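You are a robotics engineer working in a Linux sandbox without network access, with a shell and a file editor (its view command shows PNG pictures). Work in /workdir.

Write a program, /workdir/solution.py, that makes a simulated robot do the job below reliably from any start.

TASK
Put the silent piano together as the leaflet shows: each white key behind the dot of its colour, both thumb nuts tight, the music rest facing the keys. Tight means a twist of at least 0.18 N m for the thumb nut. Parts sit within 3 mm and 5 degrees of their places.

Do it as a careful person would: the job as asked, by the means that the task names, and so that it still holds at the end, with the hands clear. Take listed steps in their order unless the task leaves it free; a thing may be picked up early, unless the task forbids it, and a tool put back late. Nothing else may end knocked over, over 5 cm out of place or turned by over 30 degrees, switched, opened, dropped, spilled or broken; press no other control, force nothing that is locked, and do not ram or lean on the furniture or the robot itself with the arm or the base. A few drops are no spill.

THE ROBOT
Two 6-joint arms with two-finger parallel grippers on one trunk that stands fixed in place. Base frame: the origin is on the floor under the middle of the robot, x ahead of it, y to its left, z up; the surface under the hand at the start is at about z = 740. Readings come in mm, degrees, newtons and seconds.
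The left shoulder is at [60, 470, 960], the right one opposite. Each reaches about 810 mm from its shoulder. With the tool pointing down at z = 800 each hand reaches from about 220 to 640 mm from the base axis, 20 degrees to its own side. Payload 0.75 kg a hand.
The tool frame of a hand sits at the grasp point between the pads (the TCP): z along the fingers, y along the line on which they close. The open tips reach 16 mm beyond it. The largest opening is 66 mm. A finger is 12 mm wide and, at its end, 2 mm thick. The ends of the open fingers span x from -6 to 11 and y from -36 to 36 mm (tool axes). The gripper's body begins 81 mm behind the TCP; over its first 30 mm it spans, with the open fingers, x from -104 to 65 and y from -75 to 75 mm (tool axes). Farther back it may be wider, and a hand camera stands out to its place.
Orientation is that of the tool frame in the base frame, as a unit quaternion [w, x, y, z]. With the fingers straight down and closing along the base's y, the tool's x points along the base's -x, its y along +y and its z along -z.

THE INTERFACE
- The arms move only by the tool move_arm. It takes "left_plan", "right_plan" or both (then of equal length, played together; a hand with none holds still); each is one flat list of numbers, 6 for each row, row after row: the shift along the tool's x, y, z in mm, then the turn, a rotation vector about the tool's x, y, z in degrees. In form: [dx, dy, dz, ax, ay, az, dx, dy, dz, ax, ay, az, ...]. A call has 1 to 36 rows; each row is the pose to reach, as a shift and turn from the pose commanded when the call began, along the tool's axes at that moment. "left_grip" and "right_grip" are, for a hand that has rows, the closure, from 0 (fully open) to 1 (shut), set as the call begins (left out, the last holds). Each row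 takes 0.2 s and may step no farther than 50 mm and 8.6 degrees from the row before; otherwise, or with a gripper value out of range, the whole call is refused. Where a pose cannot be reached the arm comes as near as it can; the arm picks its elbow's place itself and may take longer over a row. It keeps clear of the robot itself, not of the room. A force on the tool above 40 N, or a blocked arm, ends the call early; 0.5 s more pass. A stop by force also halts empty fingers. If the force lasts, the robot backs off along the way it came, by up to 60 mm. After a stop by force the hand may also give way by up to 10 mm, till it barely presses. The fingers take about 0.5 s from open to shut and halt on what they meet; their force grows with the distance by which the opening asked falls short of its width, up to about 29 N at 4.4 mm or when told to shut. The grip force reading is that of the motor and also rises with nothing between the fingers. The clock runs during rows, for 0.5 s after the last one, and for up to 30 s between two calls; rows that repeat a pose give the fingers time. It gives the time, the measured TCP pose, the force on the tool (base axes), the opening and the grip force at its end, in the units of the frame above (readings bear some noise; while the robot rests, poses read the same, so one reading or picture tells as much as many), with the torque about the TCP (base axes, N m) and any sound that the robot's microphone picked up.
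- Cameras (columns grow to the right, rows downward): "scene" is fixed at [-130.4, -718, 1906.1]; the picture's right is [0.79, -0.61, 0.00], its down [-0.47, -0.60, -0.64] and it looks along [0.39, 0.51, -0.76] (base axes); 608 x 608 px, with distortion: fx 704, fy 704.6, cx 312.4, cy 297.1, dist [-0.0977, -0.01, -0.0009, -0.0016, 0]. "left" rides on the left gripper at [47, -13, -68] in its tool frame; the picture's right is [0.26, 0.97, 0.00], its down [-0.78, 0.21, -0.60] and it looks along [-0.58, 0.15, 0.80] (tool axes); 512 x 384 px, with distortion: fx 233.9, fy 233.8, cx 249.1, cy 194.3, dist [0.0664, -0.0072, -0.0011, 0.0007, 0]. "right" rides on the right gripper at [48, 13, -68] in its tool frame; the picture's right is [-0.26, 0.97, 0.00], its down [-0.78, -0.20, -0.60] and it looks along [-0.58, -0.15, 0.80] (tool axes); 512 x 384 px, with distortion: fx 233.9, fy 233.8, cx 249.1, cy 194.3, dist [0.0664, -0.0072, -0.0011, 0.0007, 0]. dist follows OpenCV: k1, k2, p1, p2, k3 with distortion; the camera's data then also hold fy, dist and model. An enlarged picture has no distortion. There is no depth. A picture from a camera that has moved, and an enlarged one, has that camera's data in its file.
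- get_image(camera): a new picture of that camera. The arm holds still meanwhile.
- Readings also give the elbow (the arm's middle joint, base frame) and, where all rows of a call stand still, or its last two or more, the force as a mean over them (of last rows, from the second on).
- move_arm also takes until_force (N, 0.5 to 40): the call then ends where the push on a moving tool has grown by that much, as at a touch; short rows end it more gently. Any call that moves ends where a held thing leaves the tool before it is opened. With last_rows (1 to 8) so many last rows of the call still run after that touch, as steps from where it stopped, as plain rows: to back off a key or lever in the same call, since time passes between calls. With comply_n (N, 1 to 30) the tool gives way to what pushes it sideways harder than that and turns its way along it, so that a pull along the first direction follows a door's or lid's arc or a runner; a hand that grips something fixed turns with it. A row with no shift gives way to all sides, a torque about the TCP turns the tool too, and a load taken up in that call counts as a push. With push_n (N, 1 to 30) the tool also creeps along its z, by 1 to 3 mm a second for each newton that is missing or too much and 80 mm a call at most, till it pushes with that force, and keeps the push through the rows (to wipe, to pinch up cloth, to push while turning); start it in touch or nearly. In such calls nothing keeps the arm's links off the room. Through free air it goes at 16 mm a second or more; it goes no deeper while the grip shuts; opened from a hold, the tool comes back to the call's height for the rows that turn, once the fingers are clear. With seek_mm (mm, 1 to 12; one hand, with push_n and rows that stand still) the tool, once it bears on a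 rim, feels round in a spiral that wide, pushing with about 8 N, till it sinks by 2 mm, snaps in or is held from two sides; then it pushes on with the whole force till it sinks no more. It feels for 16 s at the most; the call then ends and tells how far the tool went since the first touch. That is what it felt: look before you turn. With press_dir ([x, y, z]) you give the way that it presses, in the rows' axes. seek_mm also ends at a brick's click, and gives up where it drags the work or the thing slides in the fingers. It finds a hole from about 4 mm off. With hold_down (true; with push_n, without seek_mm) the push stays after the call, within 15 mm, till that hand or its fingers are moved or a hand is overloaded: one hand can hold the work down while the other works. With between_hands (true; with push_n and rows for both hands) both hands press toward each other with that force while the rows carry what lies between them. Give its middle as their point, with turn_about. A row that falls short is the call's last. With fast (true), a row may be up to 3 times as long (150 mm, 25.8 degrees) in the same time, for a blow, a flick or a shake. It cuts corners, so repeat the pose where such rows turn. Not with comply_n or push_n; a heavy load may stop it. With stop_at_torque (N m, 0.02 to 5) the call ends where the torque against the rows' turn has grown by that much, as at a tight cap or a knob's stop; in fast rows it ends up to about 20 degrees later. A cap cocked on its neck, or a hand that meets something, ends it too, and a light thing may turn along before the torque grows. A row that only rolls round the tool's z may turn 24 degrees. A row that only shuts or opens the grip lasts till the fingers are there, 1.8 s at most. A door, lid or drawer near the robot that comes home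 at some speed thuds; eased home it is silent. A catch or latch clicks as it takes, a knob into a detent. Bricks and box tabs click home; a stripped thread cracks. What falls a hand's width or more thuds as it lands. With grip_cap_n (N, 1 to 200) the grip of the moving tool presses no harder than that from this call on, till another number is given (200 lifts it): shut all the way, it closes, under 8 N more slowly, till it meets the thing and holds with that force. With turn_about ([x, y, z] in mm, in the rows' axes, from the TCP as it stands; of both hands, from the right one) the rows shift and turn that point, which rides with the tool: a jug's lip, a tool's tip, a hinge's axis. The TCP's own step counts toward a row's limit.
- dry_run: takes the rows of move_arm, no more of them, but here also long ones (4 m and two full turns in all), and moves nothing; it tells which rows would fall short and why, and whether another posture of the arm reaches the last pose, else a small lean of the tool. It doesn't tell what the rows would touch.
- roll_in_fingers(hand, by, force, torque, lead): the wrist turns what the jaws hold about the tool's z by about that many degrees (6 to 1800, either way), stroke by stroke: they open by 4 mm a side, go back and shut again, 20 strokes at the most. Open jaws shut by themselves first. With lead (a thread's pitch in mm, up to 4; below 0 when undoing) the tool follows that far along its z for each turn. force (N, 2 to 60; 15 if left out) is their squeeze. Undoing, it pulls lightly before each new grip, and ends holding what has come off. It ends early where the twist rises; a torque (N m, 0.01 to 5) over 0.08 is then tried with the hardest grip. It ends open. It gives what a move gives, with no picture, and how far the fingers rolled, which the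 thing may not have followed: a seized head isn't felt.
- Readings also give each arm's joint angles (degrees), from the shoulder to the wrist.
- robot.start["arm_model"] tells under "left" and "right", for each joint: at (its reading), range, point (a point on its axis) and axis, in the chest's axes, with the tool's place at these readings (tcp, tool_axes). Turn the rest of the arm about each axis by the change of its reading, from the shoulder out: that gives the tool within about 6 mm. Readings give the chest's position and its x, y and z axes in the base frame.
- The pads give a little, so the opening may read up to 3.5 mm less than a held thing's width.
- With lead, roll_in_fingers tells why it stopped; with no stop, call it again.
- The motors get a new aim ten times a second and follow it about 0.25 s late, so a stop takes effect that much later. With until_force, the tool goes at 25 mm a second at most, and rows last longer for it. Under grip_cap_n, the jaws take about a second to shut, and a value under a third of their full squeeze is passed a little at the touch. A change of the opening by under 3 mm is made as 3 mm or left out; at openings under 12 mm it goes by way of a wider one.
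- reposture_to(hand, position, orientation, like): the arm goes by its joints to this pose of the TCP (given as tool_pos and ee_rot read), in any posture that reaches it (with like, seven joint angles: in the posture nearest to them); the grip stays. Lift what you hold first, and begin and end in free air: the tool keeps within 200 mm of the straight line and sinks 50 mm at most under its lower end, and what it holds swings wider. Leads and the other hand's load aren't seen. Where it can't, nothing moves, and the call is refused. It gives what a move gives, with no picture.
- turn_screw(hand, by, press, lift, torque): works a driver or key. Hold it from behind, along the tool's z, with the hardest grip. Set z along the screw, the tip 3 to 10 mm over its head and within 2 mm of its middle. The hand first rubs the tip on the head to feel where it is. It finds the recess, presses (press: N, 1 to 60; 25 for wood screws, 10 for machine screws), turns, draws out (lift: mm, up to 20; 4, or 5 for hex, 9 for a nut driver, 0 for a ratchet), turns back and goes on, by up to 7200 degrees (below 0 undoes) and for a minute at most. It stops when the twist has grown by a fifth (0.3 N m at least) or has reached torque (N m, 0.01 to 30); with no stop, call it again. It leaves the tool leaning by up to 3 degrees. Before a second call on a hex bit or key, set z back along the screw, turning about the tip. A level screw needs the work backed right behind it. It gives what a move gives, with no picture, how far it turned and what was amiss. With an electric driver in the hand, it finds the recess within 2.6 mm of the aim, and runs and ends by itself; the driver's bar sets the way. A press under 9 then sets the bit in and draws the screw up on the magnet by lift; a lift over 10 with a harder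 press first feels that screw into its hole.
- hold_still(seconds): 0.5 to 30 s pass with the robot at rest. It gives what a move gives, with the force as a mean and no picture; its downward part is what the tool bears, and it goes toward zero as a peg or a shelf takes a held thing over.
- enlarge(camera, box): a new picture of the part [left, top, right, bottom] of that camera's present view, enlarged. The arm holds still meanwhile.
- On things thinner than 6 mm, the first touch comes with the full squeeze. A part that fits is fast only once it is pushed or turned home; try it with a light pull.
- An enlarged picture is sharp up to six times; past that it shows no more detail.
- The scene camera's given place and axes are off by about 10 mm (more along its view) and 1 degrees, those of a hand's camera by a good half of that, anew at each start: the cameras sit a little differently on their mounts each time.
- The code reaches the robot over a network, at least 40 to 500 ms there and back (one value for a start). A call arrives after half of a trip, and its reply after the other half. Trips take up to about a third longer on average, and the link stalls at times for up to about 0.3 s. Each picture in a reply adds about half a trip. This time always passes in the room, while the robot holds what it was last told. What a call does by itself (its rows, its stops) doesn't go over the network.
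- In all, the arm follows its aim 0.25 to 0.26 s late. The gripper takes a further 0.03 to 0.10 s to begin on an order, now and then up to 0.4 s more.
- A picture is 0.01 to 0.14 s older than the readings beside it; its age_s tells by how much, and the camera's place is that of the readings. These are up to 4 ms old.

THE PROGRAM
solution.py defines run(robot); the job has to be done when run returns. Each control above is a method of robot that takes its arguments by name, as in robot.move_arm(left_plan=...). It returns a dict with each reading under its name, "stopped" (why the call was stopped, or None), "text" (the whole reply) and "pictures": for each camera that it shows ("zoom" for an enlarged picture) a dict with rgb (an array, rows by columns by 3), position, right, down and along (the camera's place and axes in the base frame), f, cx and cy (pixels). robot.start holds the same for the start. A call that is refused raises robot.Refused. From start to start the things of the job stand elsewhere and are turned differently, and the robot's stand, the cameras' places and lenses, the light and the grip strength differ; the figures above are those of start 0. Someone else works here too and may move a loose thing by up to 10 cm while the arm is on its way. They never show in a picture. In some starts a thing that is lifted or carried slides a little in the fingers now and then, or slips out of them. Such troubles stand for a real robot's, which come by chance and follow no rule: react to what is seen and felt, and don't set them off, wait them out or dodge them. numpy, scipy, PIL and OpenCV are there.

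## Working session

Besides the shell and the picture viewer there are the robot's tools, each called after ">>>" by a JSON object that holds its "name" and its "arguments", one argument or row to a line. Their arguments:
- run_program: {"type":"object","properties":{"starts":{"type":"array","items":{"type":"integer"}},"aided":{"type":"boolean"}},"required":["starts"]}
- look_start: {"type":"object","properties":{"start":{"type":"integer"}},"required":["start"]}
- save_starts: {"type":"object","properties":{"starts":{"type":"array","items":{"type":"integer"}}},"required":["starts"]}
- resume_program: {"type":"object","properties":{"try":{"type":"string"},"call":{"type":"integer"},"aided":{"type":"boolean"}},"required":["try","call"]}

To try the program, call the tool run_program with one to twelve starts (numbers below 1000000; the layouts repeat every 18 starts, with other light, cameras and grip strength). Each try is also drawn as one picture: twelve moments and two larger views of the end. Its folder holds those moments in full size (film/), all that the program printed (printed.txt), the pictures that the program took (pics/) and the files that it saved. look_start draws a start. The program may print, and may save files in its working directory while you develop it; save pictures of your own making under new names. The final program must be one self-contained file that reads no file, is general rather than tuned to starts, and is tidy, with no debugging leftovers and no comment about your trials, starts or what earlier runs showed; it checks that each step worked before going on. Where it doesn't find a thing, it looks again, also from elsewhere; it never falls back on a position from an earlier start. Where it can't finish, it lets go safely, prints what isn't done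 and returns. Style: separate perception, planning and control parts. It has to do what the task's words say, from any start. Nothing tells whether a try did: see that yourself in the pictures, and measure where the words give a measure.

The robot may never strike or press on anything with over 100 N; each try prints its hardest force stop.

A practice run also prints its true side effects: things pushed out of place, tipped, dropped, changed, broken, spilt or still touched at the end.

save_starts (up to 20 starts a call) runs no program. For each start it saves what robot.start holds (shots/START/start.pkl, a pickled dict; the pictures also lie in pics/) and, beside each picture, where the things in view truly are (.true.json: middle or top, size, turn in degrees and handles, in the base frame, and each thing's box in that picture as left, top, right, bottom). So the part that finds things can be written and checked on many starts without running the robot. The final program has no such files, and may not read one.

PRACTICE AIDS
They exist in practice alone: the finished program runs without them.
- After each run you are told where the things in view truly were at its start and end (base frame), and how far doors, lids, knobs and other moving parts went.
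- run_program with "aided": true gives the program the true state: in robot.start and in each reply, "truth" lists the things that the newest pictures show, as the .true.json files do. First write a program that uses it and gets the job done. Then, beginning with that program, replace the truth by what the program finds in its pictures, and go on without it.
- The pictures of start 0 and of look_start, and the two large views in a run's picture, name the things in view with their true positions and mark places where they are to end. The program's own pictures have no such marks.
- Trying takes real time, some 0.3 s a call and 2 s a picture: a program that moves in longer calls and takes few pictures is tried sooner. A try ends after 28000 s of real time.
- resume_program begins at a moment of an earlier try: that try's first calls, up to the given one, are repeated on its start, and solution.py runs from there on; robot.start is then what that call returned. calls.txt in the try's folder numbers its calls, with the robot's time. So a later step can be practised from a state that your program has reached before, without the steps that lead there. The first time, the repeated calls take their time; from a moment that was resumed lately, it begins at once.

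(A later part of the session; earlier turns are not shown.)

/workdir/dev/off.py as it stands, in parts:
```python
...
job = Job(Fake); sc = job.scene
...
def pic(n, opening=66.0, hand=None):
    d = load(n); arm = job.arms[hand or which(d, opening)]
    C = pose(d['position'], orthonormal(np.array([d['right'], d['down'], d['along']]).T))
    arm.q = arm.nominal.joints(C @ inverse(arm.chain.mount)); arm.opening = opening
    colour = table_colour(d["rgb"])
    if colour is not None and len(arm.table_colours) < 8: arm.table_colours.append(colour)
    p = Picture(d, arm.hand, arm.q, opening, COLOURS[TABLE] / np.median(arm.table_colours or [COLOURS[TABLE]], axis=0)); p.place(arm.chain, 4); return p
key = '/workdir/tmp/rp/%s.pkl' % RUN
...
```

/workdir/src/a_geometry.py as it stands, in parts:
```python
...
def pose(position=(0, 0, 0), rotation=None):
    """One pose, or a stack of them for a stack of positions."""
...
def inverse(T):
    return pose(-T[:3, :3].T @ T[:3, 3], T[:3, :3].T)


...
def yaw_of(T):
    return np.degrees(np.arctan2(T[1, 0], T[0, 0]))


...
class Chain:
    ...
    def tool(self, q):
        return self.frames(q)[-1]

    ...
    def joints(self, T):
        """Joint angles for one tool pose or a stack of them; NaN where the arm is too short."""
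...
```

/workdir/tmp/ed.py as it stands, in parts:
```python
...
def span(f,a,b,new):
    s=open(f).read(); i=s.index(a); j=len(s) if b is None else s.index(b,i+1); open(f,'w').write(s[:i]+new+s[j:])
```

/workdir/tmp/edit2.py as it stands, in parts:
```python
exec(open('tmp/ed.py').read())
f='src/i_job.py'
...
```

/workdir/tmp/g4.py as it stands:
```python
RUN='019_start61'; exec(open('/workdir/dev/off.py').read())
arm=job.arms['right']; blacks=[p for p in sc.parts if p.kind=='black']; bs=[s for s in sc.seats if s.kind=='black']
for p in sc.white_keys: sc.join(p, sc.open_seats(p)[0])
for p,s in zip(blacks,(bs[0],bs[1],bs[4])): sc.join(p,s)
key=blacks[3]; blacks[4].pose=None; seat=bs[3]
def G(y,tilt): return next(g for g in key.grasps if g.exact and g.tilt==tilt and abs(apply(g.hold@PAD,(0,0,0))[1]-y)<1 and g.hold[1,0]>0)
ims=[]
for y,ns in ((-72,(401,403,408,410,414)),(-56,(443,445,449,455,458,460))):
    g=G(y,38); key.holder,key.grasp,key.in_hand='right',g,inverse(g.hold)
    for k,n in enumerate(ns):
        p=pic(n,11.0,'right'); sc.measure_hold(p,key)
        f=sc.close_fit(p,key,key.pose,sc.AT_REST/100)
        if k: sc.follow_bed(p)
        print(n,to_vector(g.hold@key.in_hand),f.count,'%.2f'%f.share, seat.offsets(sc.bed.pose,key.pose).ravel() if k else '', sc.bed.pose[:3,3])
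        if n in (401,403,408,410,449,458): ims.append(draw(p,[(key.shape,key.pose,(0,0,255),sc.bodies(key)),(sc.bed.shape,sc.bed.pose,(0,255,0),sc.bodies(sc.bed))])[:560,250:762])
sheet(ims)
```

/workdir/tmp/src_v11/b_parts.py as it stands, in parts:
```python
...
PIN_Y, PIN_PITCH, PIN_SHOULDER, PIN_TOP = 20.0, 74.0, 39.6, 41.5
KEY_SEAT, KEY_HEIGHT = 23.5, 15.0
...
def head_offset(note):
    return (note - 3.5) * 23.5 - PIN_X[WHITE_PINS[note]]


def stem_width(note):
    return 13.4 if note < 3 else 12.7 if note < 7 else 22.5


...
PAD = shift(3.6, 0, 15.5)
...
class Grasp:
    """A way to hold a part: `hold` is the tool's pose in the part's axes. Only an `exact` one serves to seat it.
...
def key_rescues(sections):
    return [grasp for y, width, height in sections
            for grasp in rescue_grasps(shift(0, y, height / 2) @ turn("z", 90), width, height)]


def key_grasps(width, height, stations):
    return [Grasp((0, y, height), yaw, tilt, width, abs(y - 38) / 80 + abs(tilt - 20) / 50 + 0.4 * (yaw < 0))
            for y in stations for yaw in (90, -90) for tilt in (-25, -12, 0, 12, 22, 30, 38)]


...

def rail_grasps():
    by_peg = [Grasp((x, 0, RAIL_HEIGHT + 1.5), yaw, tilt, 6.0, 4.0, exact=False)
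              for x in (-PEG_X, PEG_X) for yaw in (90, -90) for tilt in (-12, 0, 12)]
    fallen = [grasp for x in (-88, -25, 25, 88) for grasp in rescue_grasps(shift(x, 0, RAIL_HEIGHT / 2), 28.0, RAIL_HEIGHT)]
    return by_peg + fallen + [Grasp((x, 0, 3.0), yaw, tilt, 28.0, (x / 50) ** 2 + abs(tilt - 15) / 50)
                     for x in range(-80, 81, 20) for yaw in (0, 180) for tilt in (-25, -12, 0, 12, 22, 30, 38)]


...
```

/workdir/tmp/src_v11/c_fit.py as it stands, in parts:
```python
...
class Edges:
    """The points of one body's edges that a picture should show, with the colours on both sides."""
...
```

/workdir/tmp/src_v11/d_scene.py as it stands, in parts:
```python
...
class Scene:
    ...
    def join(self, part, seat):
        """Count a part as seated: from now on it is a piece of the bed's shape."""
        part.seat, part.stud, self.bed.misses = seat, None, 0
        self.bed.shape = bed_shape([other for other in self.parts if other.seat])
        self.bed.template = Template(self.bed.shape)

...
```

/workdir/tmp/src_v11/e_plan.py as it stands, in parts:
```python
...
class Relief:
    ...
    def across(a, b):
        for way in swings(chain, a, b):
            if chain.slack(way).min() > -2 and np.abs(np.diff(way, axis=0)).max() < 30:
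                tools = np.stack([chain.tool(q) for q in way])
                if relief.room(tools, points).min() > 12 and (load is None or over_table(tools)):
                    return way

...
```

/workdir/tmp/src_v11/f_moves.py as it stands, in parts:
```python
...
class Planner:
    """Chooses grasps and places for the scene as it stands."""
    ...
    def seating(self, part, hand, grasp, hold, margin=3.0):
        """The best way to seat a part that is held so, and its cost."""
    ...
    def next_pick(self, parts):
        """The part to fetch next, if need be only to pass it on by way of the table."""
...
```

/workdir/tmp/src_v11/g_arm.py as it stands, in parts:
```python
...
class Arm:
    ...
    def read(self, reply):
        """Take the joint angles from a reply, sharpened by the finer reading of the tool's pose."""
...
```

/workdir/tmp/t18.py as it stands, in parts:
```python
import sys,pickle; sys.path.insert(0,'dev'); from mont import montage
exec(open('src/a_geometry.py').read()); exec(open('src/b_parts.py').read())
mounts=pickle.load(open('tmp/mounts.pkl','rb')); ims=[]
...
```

```bash
cd /workdir; cat > tmp/h2.py <<'E'
RUN='019_start61'; exec(open('/workdir/dev/off.py').read())
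p=pic(401,11.0,'right'); arm=job.arms['right']; tool=arm.tool()
black=next(q for q in sc.parts if q.kind=='black')
for part,h in ((sc.white_keys[3],8.5),(black,9.5)):
  for yaw in (90,-90):
    print(part.kind,yaw,'tilts -25 -12 0 12 22 30 38')
    for y in (-72,-68,-60,-56,-52,-46,-40,-36,-28,-20,14,22,26,30,38,46,54,62,92):
        row=[]
        for tilt in (-25,-12,0,12,22,30,38):
            g=Grasp((0,y,h),yaw,tilt,12.4,0); T=tool@inverse(g.hold)
            e=Edges(p,part.shape,T,[])
            row.append('%3d/%3d'%((np.abs(e.across[:,1])>0.5).sum(),(np.abs(e.across[:,0])>0.5).sum()))
        print('  %4d'%y,' '.join(row))
E
python3 tmp/h2.py
```

```text
white 90 tilts -25 -12 0 12 22 30 38
   -72   0/ 69   0/ 65   0/ 63   0/ 68   0/ 71   0/ 80   0/ 85
   -68   0/ 69   0/ 64   0/ 62   0/ 67   0/ 73   0/ 78  10/ 84
   -60  16/ 73   4/ 65   0/ 64   0/ 67   6/ 72  16/ 74  22/ 93
   -56  23/ 92  16/ 65  14/ 62  14/ 65  16/ 74  23/ 80  28/ 94
   -52  30/ 93  23/ 69  16/ 63  16/ 66  23/ 83  30/ 89  29/ 97
   -46  29/ 92  30/ 78  30/ 76  30/ 80  30/ 85  30/ 91  30/ 98
   -40  28/ 92  30/ 85  30/ 76  30/ 80  30/ 83  30/ 91  30/ 99
   -36  28/ 91  30/ 85  30/ 76  30/ 79  30/ 83  30/ 93  30/101
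   -28  28/ 89  30/ 83  30/ 76  30/ 80  30/ 86  30/ 91  30/100
   -20  20/ 85  23/ 83  30/ 76  30/ 79  30/ 84  30/ 93  30/101
    14   0/ 71   0/ 66   0/ 65   2/ 66   2/ 73   3/ 83  13/105
    22  14/ 85   7/ 72   0/ 64   0/ 68   7/ 81  14/ 93  15/102
    26  13/ 83  14/ 81   8/ 76   9/ 81  14/ 86  14/ 95  16/103
    30  13/ 83  14/ 81  14/ 78  14/ 83  14/ 87  14/ 96  20/109
    38  20/ 94  21/ 84  18/ 79  19/ 83  21/ 94  22/105  30/117
    46  32/101  28/ 94  25/ 93  25/ 94  28/101  35/111  35/127
    54  38/106  35/103  35/101  35/105  37/112  42/122  49/119
    62  48/103  41/ 99  45/103  47/106  50/112  50/111  50/109
    92  17/ 31  32/ 32  28/ 34  18/ 33  28/ 35  28/ 35  28/ 36
white -90 tilts -25 -12 0 12 22 30 38
   -72  25/ 91  28/ 86  27/ 85  26/ 87  21/ 93  27/ 98  41/109
   -68  28/ 90  21/ 82  20/ 80  19/ 82  15/ 90  30/103  33/113
   -60  18/ 83  17/ 75  18/ 69  13/ 75  18/ 82  23/ 99  30/116
   -56  17/ 79  15/ 69  13/ 65   7/ 70  22/ 85  24/ 96  24/112
   -52  16/ 74   7/ 65   7/ 65   4/ 66  12/ 78  22/ 91  23/107
   -46   7/ 69   7/ 66   7/ 63  11/ 67  13/ 80  13/ 86  21/ 98
   -40   7/ 70   7/ 66   0/ 63  11/ 73  13/ 79  13/ 85   3/ 92
   -36   7/ 71   7/ 67  10/ 65  12/ 75  12/ 80  13/ 84   5/ 91
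   -28   3/ 71   0/ 65   2/ 64   2/ 66  11/ 76   8/ 84   7/ 92
   -20   0/ 70   4/ 65   6/ 64   6/ 67   4/ 71   7/ 81   7/ 92
    14  24/ 81  28/ 83  30/ 76  30/ 80  30/ 84  30/ 93  30/101
    22  28/ 90  30/ 84  30/ 77  30/ 79  30/ 83  30/ 90  30/100
    26  28/ 91  30/ 82  30/ 77  30/ 79  30/ 84  30/ 90  30/ 99
    30  28/ 92  30/ 77  30/ 76  30/ 79  30/ 85  30/ 91  30/ 99
    38  28/ 95  30/ 79  30/ 76  30/ 80  30/ 88  30/ 92  30/ 98
    46  29/ 83  14/ 80  14/ 78  14/ 82  14/ 84  28/ 89  30/ 97
    54  11/ 84   0/ 66   0/ 65   0/ 67   0/ 73   9/ 89  15/ 95
    62   0/ 72   0/ 66   0/ 64   0/ 68   2/ 79   4/ 88  11/101
    92  16/ 81  22/ 80  23/ 81  24/ 82  26/ 87  26/ 92  27/103
black 90 tilts -25 -12 0 12 22 30 38
   -72   0/ 62   2/ 59   1/ 58   2/ 62   2/ 67   2/ 72   0/ 75
   -68   2/ 61   1/ 59   2/ 58   1/ 62   2/ 67   2/ 69   2/ 76
   -60  20/ 67   4/ 60   0/ 60   1/ 61   1/ 67   2/ 71   5/ 81
   -56  27/ 83  23/ 59   5/ 59   0/ 60   2/ 67   6/ 77   9/ 84
   -52  34/ 87  32/ 68   6/ 60   6/ 64  13/ 83  14/ 85  12/ 88
   -46  33/ 86  39/ 77  34/ 73  20/ 76  20/ 86  13/ 92  14/ 92
   -40  32/ 85  39/ 89  34/ 73  20/ 80  20/ 83  18/ 95  13/100
   -36  32/ 89  39/ 89  34/ 73  20/ 79  20/ 84  20/ 93  12/100
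   -28  32/ 92  39/ 88  39/ 77  14/ 79  20/ 85  20/ 91  16/107
   -20  24/ 88  25/ 85  35/ 75  34/ 80  20/ 87  20/ 93  20/103
    14   0/ 71   0/ 68   0/ 65   0/ 69   6/ 78   2/ 81   9/107
    22  14/ 85   7/ 71   0/ 64   0/ 69   7/ 82  16/ 97  13/107
    26  13/ 85  14/ 81   8/ 75   9/ 82  14/ 89  14/ 95  18/110
    30  13/ 83  14/ 81  14/ 78  14/ 83  14/ 89  14/ 95  21/114
    38  20/ 93  21/ 86  18/ 81  19/ 83  21/ 94  23/106  32/119
    46  32/101  28/ 95  25/ 93  27/ 97  28/101  35/114  37/127
    54  38/107  35/103  35/100  35/106  37/114  43/121  48/118
    62  47/101  41/102  46/105  47/105  49/111  49/110  49/109
    92  18/ 31  31/ 34  27/ 33  18/ 34  26/ 34  27/ 34  27/ 35
black -90 tilts -25 -12 0 12 22 30 38
   -72   7/ 24   7/ 22  16/ 20   7/ 12   7/ 11   8/ 11   8/ 11
   -68   7/ 29   7/ 26  14/ 23   7/ 16   8/ 17   8/ 17   8/ 16
   -60   7/ 39  21/ 38  12/ 30   2/ 28   8/ 28   8/ 27   7/ 36
   -56   7/ 43  21/ 44  11/ 35   7/ 32   8/ 33   8/ 32   7/ 42
   -52   0/ 33  21/ 50   7/ 37   8/ 39   8/ 39   8/ 41   7/ 48
   -46   0/ 41  19/ 56   0/ 44   8/ 47   8/ 46   7/ 55   7/ 55
   -40   0/ 50  13/ 58   7/ 53   8/ 54   8/ 63   7/ 63   8/ 61
   -36   0/ 55   7/ 62   5/ 58   6/ 60   7/ 68   8/ 66   9/ 68
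   -28   0/ 62   1/ 61   0/ 60   1/ 62   2/ 67   2/ 78   7/ 84
   -20   2/ 62   1/ 59   2/ 59   1/ 66   2/ 69   2/ 76   0/ 86
    14   1/ 84  12/ 85  20/ 73  20/ 79  34/ 83  37/ 90  38/ 99
    22   5/ 83  15/ 90  20/ 76  14/ 79  34/ 80  38/ 91  34/ 98
    26   5/ 83  18/ 91  20/ 75  34/ 67  38/ 84  38/ 90  34/ 97
    30   4/ 83  26/ 83  20/ 77  34/ 70  38/ 85  34/ 90  34/ 99
    38  11/ 97  20/ 80  14/ 76  38/ 80  38/ 88  34/ 90  34/ 98
    46  25/ 89  15/ 80  14/ 78  14/ 83  14/ 84  34/ 87  34/ 95
    54   9/ 83   0/ 68   0/ 65   0/ 67   5/ 75   9/ 89  21/ 95
    62   0/ 69   0/ 67   0/ 65   0/ 68   1/ 77   2/ 86  11/104
    92  19/ 82  23/ 80  23/ 82  25/ 84  25/ 87  27/ 95  28/104
```

```bash
cd /workdir; cp -r src tmp/src_v11b; cat > tmp/e1.py <<'E'
exec(open('tmp/ed.py').read())
span('src/b_parts.py','def key_grasps(','def rail_grasps(','''def key_grasps(width, height, stations, blind_cost):
    """Holds across a key. One costs more if the hand's camera has no hole in view, by which to notice a slip."""
    grasps = []
    for y, yaw, tilt in product(stations, (90, -90), (-25, -12, 0, 12, 22, 30, 38)):
        blind = not any(15 < (hole - y) * np.sign(yaw) < 53 for hole in (0, PIN_PITCH))
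        cost = abs(y - 38) / 80 + abs(tilt - 20) / 50 + 0.4 * (yaw < 0) + blind_cost * blind
        grasps.append(Grasp((0, y, height), yaw, tilt, width, cost))
    return grasps


def white_key_grasps(note):
    head = [Grasp((head_offset(note), -100, 8.5), yaw, tilt, 22.5, 3.5) for yaw in (90, -90) for tilt in (-25, 0, 22, 35)]
    return key_grasps(stem_width(note), 8.5, (-68, -52, -36, -20, 28, 38, 54, 92), 1.0) + head \\
        + key_rescues([(y, stem_width(note), KEY_HEIGHT) for y in (-65, -35, 20, 50, 90)])


@lru_cache
def black_key_grasps():
    return key_grasps(12.4, 9.5, (-72, -52, -36, -20, 28, 38, 54, 92), 2.5) \\
        + key_rescues([(y, 12.4, 26.0 if y < 0 else KEY_HEIGHT) for y in (-62, -28, 22, 55, 92)])


''')
E
cat > tmp/h3.py <<'E'
import sys
RUN='019_start'+sys.argv[1]; exec(open('/workdir/dev/off.py').read())
def gd(g):
    tip=(g.hold@PAD)[:3,3]; return '%.0f/%d%s'%(tip[1],g.tilt,'' if g.hold[1,0]>0 else 'r')
out=[]; print(RUN,'bed',sc.bed.pose[:2,3].round(),round(yaw_of(sc.bed.pose)))
for kind in ('white','black'):
    for _ in range(25):
        parts=[p for p in sc.parts if p.kind==kind and p.seat is None and p.pose is not None]
        if not parts: break
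        pl=Planner(sc); pk=pl.next_pick(parts); part=pk.part
        if pk.spot is not None: part.pose=pk.spot; part.relays+=1; out.append('(%s%s>)'%(part.name[:3],pk.hand[0])); continue
        c,d=pl.seating(part,pk.hand,pk.grasp,pk.grasp.hold); q=sc.chains[pk.hand].joints(d.pose@pk.grasp.hold)
        out.append('%s:%s%s,e%.0f,c%.1f'%(part.name[:3],pk.hand[0],gd(pk.grasp),q[2],c)); sc.join(part,d.seat); part.pose=d.pose
print(' '.join(out))
E
for n in 58 59 61; do python3 tmp/h3.py $n; done > tmp/o1.txt 2>&1 & for n in 62 63 57; do python3 tmp/h3.py $n; done; wait; cat tmp/o1.txt; python3 tmp/e1.py; echo NEW; for n in 58 59 61; do python3 tmp/h3.py $n; done > tmp/o1.txt 2>&1 & for n in 62 63 57; do python3 tmp/h3.py $n; done; wait; cat tmp/o1.txt
```

```text
019_start62 bed [461. -91.] -91
gre:r38/22,e62,c0.0 blu:r22/22,e81,c0.2 red:l-20/22,e49,c0.9 (yell>) yel:r38/22,e57,c0.0 (oral>) ora:r22/22,e51,c0.3 (pinl>) pin:r-20/30,e104,c0.9 (purl>) pur:r38/22,e83,c0.0 (teal>) tea:r38/22,e70,c0.0 bla:r38/12,e63,c0.2 bla:r38/12,e70,c0.2 bla:r38/-12r,e52,c1.1 (blar>) bla:r38/22,e51,c0.1 (blar>) bla:r38/30,e48,c0.4
019_start63 bed [ 529. -147.] -86
blu:r38/22,e70,c0.0 gre:r38/22,e58,c0.0 ora:r22/38,e69,c0.6 (pinl>) pin:r-20/22,e93,c0.8 (yell>) yel:r38/22,e54,c0.1 (purl>) pur:r38/22,e74,c0.0 (redl>) red:r-20/22,e58,c0.8 (teal>) tea:r38/22,e64,c0.0 bla:r38/12,e59,c0.2 bla:r38/22,e61,c0.0 bla:r38/22,e67,c0.0 bla:r38/22,e49,c0.2 (blar>) bla:r38/30,e51,c0.3
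019_start57 bed [364. -44.] -86
ora:l38/22,e69,c0.0 blu:r38/22,e87,c0.0 yel:l38/22,e58,c0.0 gre:r38/12,e64,c0.2 red:l-20/12,e82,c0.9 (teal>) tea:l38/38,e49,c0.7 (pinl>) pin:r-100/-25r,e118,c2.5 (purl>) pur:r-100/-25r,e113,c2.5 bla:r38/12,e68,c0.2 bla:r38/0,e64,c0.4 bla:r38/12r,e54,c0.6 bla:r38/-12r,e52,c1.1 (blar>) bla:r38/22,e53,c0.1
019_start58 bed [ 509. -147.] -86
blu:r38/22,e75,c0.0 gre:r38/22,e64,c0.0 ora:r-68/30,e89,c1.5 (pinl>) pin:r-20/22,e97,c0.8 (yell>) yel:r38/30,e69,c0.2 (purl>) pur:r38/30,e87,c0.2 (redl>) red:r-20/22,e64,c0.8 (teal>) tea:r38/30,e78,c0.2 bla:r38/22,e56,c0.0 bla:r38/22,e67,c0.0 bla:r54/22,e67,c0.2 bla:r38/-12r,e62,c1.0 (blar>) bla:r38/30,e58,c0.2
019_start59 bed [501. -89.] -93
gre:r38/22,e46,c0.3 blu:r-20/22,e80,c0.8 red:l-52/22,e50,c1.3 (yell>) yel:r38/30,e51,c0.3 (oral>) ora:r-20/22,e49,c0.9 (pinl>) pin:r-20/22,e91,c0.8 (purl>) pur:r38/22,e72,c0.0 (teal>) tea:r38/22,e57,c0.0 bla:r38/22,e61,c0.0 bla:r54/30,e72,c0.4 bla:r22/22,e58,c0.2 (blar>) bla:r38/38,e53,c0.5 bla:r-24/22,e43,c1.3
019_start61 bed [537.  52.] -87
ora:l38/22,e47,c0.2 yel:l22/22,e42,c0.8 tea:l-20/30,e51,c1.0 blu:r-52/38,e51,c1.7 red:l-36/0r,e52,c1.7 pur:l-68/38,e48,c2.1 (grer>) gre:l38/38,e51,c0.6 (pinl>) pin:r-20/30,e50,c1.1 (blar>) bla:l38/22,e53,c0.1 (blar>) bla:l38/30,e53,c0.3 (blar>) bla:r-40/38,e53,c1.5 (blar>) bla:r-72/38,e51,c1.9 (blar>) bla:l22/38,e51,c0.8
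NEW
019_start62 bed [461. -91.] -91
gre:r38/22,e62,c0.0 red:l-20/22,e49,c0.9 blu:r-20/12,e82,c0.9 (yell>) yel:r38/22,e57,c0.0 (oral>) ora:r28/22,e49,c0.3 (pinl>) pin:r-20/30,e104,c0.9 (purl>) pur:r38/22,e83,c0.0 (teal>) tea:r38/22,e70,c0.0 bla:r38/12,e63,c0.2 bla:r38/12,e70,c0.2 bla:r38/-12r,e52,c1.1 (blar>) bla:r38/22,e51,c0.1 (blar>) bla:r38/30,e48,c0.4
019_start63 bed [ 529. -147.] -86
blu:r38/22,e70,c0.0 gre:r38/22,e58,c0.0 ora:r28/38,e68,c0.5 (pinl>) pin:r-20/22,e93,c0.8 (yell>) yel:r38/22,e54,c0.1 (purl>) pur:r38/22,e74,c0.0 (redl>) red:r-20/22,e58,c0.8 (teal>) tea:r38/22,e64,c0.0 bla:r38/12,e59,c0.2 bla:r38/22,e61,c0.0 bla:r38/22,e67,c0.0 bla:r38/22,e49,c0.2 (blar>) bla:r38/30,e51,c0.3
019_start57 bed [364. -44.] -86
ora:l38/22,e69,c0.0 blu:r38/22,e87,c0.0 yel:l38/22,e58,c0.0 gre:r38/12,e64,c0.2 red:l-20/12,e82,c0.9 (teal>) tea:l38/38,e49,c0.7 (pinl>) (purl>) pur:r38/22r,e43,c1.0 pin:r-100/-25r,e118,c3.5 bla:r38/12,e68,c0.2 bla:r38/0,e64,c0.4 bla:r38/12r,e54,c0.6 bla:r38/-12r,e52,c1.1 (blar>) bla:r38/22,e53,c0.1
019_start58 bed [ 509. -147.] -86
blu:r38/22,e75,c0.0 gre:r38/22,e64,c0.0 ora:r-52/38,e91,c1.5 (pinl>) pin:r-20/22,e97,c0.8 (yell>) yel:r38/30,e69,c0.2 (purl>) pur:r38/30,e87,c0.2 (redl>) red:r-20/22,e64,c0.8 (teal>) tea:r38/30,e78,c0.2 bla:r38/22,e56,c0.0 bla:r38/22,e67,c0.0 bla:r54/22,e67,c0.2 bla:r38/-12r,e62,c1.0 (blar>) bla:r28/22,e52,c0.2
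019_start59 bed [501. -89.] -93
gre:r28/22,e50,c0.2 blu:r-20/22,e80,c0.8 red:l-52/22,e50,c1.3 (oral>) ora:r-20/22,e49,c0.9 (pinl>) pin:r-20/22,e91,c0.8 (yell>) yel:r38/30,e51,c0.3 (purl>) pur:r38/22,e72,c0.0 (teal>) tea:r38/22,e57,c0.0 bla:r38/22,e61,c0.0 bla:r54/30,e72,c0.4 bla:r28/22,e56,c0.2 (blar>) bla:r38/38,e53,c0.5 bla:r-36/22,e48,c1.2
019_start61 bed [537.  52.] -87
ora:l28/22,e52,c0.2 yel:l28/22,e39,c1.1 tea:l-20/30,e51,c1.0 blu:r-52/38,e51,c1.7 (grer>) gre:l38/38,e51,c0.6 (redl>) red:l-20/22,e75,c0.8 pur:l-52/38,e43,c2.3 (pinl>) pin:r-20/30,e50,c1.1 bla:r-36/38,e51,c1.5 (blar>) bla:l38/22,e53,c0.1 (blar>) bla:l38/30,e53,c0.3 (blar>) bla:r-52/38,e44,c2.2 (blar>) bla:l28/38,e49,c0.8
```

```bash
cd /workdir; cat tmp/g6.py; python3 tmp/g6.py 63; python3 tmp/g6.py 59; python3 tmp/g6.py 59b; grep -h "RUB\|lowered\|didn't go over" runs/014*/notes.txt runs/015*/notes.txt | awk '{print $3}' | sort | uniq -c
```

```text
import sys
CASES={'63':('63','right',[5,3],[],1,None,[(22,38,(120,122,125,127,131,133,135,140,143,145,150))],(122,125,127,133,143,150)),
 '59':('59','right',range(8),[3,4],None,1,[(38,38,(399,401,403,405,410,414,421,431))],(401,403,405,414,421,431)),
 '59b':('59','right',range(8),[3,4],None,1,[(22,30,(451,453,457,462))],(451,453,457,462))}
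s,hand,whites,bl,note,bseat,seqs,show=CASES[sys.argv[1]]
RUN='019_start'+s; exec(open('/workdir/dev/off.py').read())
arm=job.arms[hand]; blacks=[p for p in sc.parts if p.kind=='black']; bs=[s for s in sc.seats if s.kind=='black']
for k in whites: sc.join(sc.white_keys[k], sc.open_seats(sc.white_keys[k])[0])
for p,k in zip(blacks,bl): sc.join(p,bs[k])
key=blacks[4] if note is None else sc.white_keys[note]; seat=bs[bseat] if note is None else sc.open_seats(key)[0]
def G(y,tilt): return next(g for g in key.grasps if g.exact and g.tilt==tilt and abs(apply(g.hold@PAD,(0,0,0))[1]-y)<1 and g.hold[1,0]>0)
ims=[]
for y,tilt,ns in seqs:
    g=G(y,tilt); key.holder,key.grasp,key.in_hand=hand,g,inverse(g.hold)
    for k,n in enumerate(ns):
        p=pic(n,11.0,hand); sc.measure_hold(p,key)
        f=sc.close_fit(p,key,key.pose,sc.AT_REST/100)
        if k: sc.follow_bed(p)
        print(n,arm.q.round(),to_vector(g.hold@key.in_hand),f.count,'%.2f'%f.share, seat.offsets(sc.bed.pose,key.pose).ravel() if k else '', sc.bed.pose[:3,3], '%.1f'%yaw_of(sc.bed.pose))
        if n in show: ims.append(draw(p,[(key.shape,key.pose,(0,0,255),sc.bodies(key)),(sc.bed.shape,sc.bed.pose,(0,255,0),sc.bodies(sc.bed))])[:600,200:712])
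sheet(ims)
399 [ 17.  51.  72. -40.  76. -62.] [ 0.67 -0.05 -1.36  0.83  0.1   0.16] 108 0.77  [501.01 -89.49 740.  ] -93.2
401 [  50.   58.   52.  -42.   55. -111.] [ 0.74 -0.18 -1.31  0.96  0.14  0.17] 89 0.87 [-2.17 -0.26 25.75 -2.1  -0.3  28.17] [500.95 -89.94 739.69] -93.3
403 [  50.   59.   52.  -43.   54. -109.] [ 0.75 -0.17 -1.26  0.88  0.16  0.18] 74 0.85 [-0.61  1.66 15.17  0.04  1.61 17.91] [500.77 -90.01 739.53] -93.3
405 [  50.   59.   52.  -44.   54. -109.] [ 0.51 -0.68 -0.36 -0.45  0.15 -0.01] 80 0.90 [-1.32  0.9  13.4  -0.51  0.88 15.01] [501.01 -89.99 739.37] -93.3
410 [  51.   59.   53.  -46.   53. -107.] [ 0.18 -1.15  0.7  -1.9   0.12 -0.2 ] 83 0.86 [-1.9   0.97 13.18 -1.38  0.96 14.64] [500.68 -89.59 739.35] -93.3
414 [  51.   58.   55.  -48.   51. -104.] [ 0.1  -1.59  1.42 -2.92  0.11 -0.31] 84 0.86 [-1.79  0.99 12.93 -1.31  0.97 14.72] [500.82 -89.75 739.48] -93.3
421 [  51.   58.   56.  -50.   51. -103.] [ 0.17 -1.61  1.55 -2.99  0.12 -0.25] 87 0.80 [-0.97  2.84 18.42 -0.38  2.76 21.69] [500.79 -89.84 739.78] -93.3
431 [ 52.  58.  58. -55.  51. -98.] [ 0.34 -2.06  4.12 -7.24  0.24  0.04] 96 0.86 [-1.64  1.59 13.58 -1.42  1.58 14.99] [500.88 -89.58 739.63] -93.4
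     31 TROUBLETraceback (most recent call last):
  File "/workdir/tmp/g6.py", line 14, in <module>
    g=G(y,tilt); key.holder,key.grasp,key.in_hand=hand,g,inverse(g.hold)
  File "/workdir/tmp/g6.py", line 11, in G
    def G(y,tilt): return next(g for g in key.grasps if g.exact and g.tilt==tilt and abs(apply(g.hold@PAD,(0,0,0))[1]-y)<1 and g.hold[1,0]>0)
                          ~~~~^^^^^^^^^^^^^^^^^^^^^^^^^^^^^^^^^^^^^^^^^^^^^^^^^^^^^^^^^^^^^^^^^^^^^^^^^^^^^^^^^^^^^^^^^^^^^^^^^^^^^^^^^^^^^^^
StopIteration
Traceback (most recent call last):
  File "/workdir/tmp/g6.py", line 14, in <module>
    g=G(y,tilt); key.holder,key.grasp,key.in_hand=hand,g,inverse(g.hold)
  File "/workdir/tmp/g6.py", line 11, in G
    def G(y,tilt): return next(g for g in key.grasps if g.exact and g.tilt==tilt and abs(apply(g.hold@PAD,(0,0,0))[1]-y)<1 and g.hold[1,0]>0)
                          ~~~~^^^^^^^^^^^^^^^^^^^^^^^^^^^^^^^^^^^^^^^^^^^^^^^^^^^^^^^^^^^^^^^^^^^^^^^^^^^^^^^^^^^^^^^^^^^^^^^^^^^^^^^^^^^^^^^
StopIteration
```

```bash
cd /workdir; sed -i 's/^def G(y,tilt).*/def G(y,tilt): return Grasp((0,y,9.5 if note is None else 8.5),90,tilt,12.4,0)/' tmp/g6.py; sed -i 's/^def G(y,tilt).*/def G(y,tilt): return Grasp((0,y,9.5),90,tilt,12.4,0)/' tmp/g4.py; python3 tmp/g6.py 63; python3 tmp/g6.py 59b;  python3 tmp/g6.py 59 >/dev/null; sed -n 395,432p runs/019_start59/calls.txt | tr '\n' ';'
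```

```text
120 [  61.   61.   52.  -42.   50. -102.] [ 0.52  0.18  0.42 -0.02  0.04 -0.06] 160 0.84  [ 529.4  -147.48  740.  ] -86.4
122 [  45.   48.   70.  -42.   39. -109.] [ 0.59  0.2   0.96 -0.57  0.06 -0.09] 153 0.89 [ 1.27  1.5  37.47  1.34  1.5  37.82] [ 529.03 -147.51  740.29] -86.5
125 [  46.   50.   70.  -44.   38. -107.] [ 0.64  0.2   1.43 -1.04  0.08 -0.07] 161 0.97 [-1.07 -0.19 21.58 -0.81 -0.19 21.51] [ 528.96 -147.37  739.81] -86.5
127 [  46.   51.   69.  -47.   37. -105.] [ 0.51 -0.29  2.07 -2.97  0.09 -0.2 ] 165 0.99 [-4.04  3.51 18.6  -4.44  3.5  17.75] [ 529.22 -147.47  739.77] -86.5
131 [  46.   48.   71.  -48.   37. -104.] [ 0.54 -0.24  2.44 -2.91  0.1  -0.26] 159 0.97 [-0.46  0.73 34.37 -0.52  0.72 34.83] [ 529.26 -147.63  740.32] -86.5
133 [  46.   49.   71.  -49.   37. -102.] [ 0.54 -0.24  2.59 -3.04  0.11 -0.23] 171 1.00 [ 0.22 -0.26 21.38  0.79 -0.27 21.39] [ 528.98 -147.51  740.02] -86.5
135 [  46.   50.   71.  -52.   35. -100.] [ 0.57 -0.87  2.68 -4.6   0.12 -0.06] 157 0.95 [-3.65  2.56 18.42 -4.69  2.55 18.13] [ 529.15 -147.57  739.77] -86.5
140 [  47.   48.   73.  -52.   37. -100.] [ 0.62 -0.83  3.02 -4.55  0.14 -0.02] 150 0.91 [-0.66 -0.21 34.1  -0.62 -0.21 34.42] [ 529.13 -147.58  740.28] -86.5
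143 [ 47.  49.  72. -53.  36. -98.] [ 0.65 -0.82  3.25 -4.72  0.15  0.01] 160 0.97 [-0.46  0.43 22.   -0.23  0.43 22.36] [ 529.39 -147.61  740.24] -86.5
145 [ 47.  50.  72. -55.  36. -97.] [ 0.67 -1.1   3.51 -5.96  0.17  0.12] 163 0.98 [-0.58  0.05 16.09 -0.71  0.05 15.29] [ 529.37 -147.42  739.75] -86.4
150 [ 47.  51.  74. -58.  34. -93.] [ 0.65 -1.48  4.13 -7.48  0.18  0.11] 171 0.98 [ 0.35 -1.11  9.98  0.02 -1.12  8.4 ] [ 529.18 -147.45  739.93] -86.5
451 [  49.   60.   46.  -28.   62. -123.] [ 0.33  0.3   0.06  1.47  0.23 -0.07] 60 0.65  [501.01 -89.49 740.  ] -93.2
453 [  49.   60.   46.  -28.   61. -122.] [ 0.33  0.3   0.06  1.47  0.23 -0.07] 50 0.34 [-3.18  4.06 15.71 -3.1   4.06 16.  ] [500.77 -89.93 740.19] -93.3
457 [  49.   60.   46.  -27.   61. -123.] [ 0.33  0.3   0.06  1.47  0.23 -0.07] 53 0.50 [-3.3   2.9  16.01 -3.    2.89 15.24] [500.66 -90.17 740.09] -93.2
462 [  49.   60.   46.  -27.   61. -123.] [ 0.33  0.3   0.06  1.47  0.23 -0.07] 53 0.50 [-3.43  3.55 15.83 -3.59  3.55 15.02] [500.3  -89.92 740.13] -93.3
395 918.7 s move_arm;396 920.0 s move_arm;397 921.5 s move_arm;398 921.9 s enlarge;399 928.1 s move_arm;400 928.4 s enlarge;401 932.1 s move_arm;402 932.5 s enlarge;403 934.8 s move_arm;404 935.4 s enlarge;405 937.1 s move_arm;406 940.4 s move_arm;407 941.5 s move_arm;408 942.0 s enlarge;409 943.6 s move_arm;410 946.9 s move_arm;411 948.1 s move_arm;412 948.5 s enlarge;413 950.3 s move_arm;414 952.0 s move_arm;415 953.3 s move_arm;416 953.7 s enlarge;417 957.6 s move_arm;418 958.0 s enlarge;419 961.9 s move_arm;420 962.3 s enlarge;421 964.8 s move_arm;422 965.1 s enlarge;423 967.0 s move_arm;424 970.3 s move_arm;425 971.4 s move_arm;426 971.8 s enlarge;427 973.9 s move_arm;428 977.2 s move_arm;429 978.2 s move_arm;430 978.6 s enlarge;431 980.6 s move_arm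;432 982.3 s move_arm;
```

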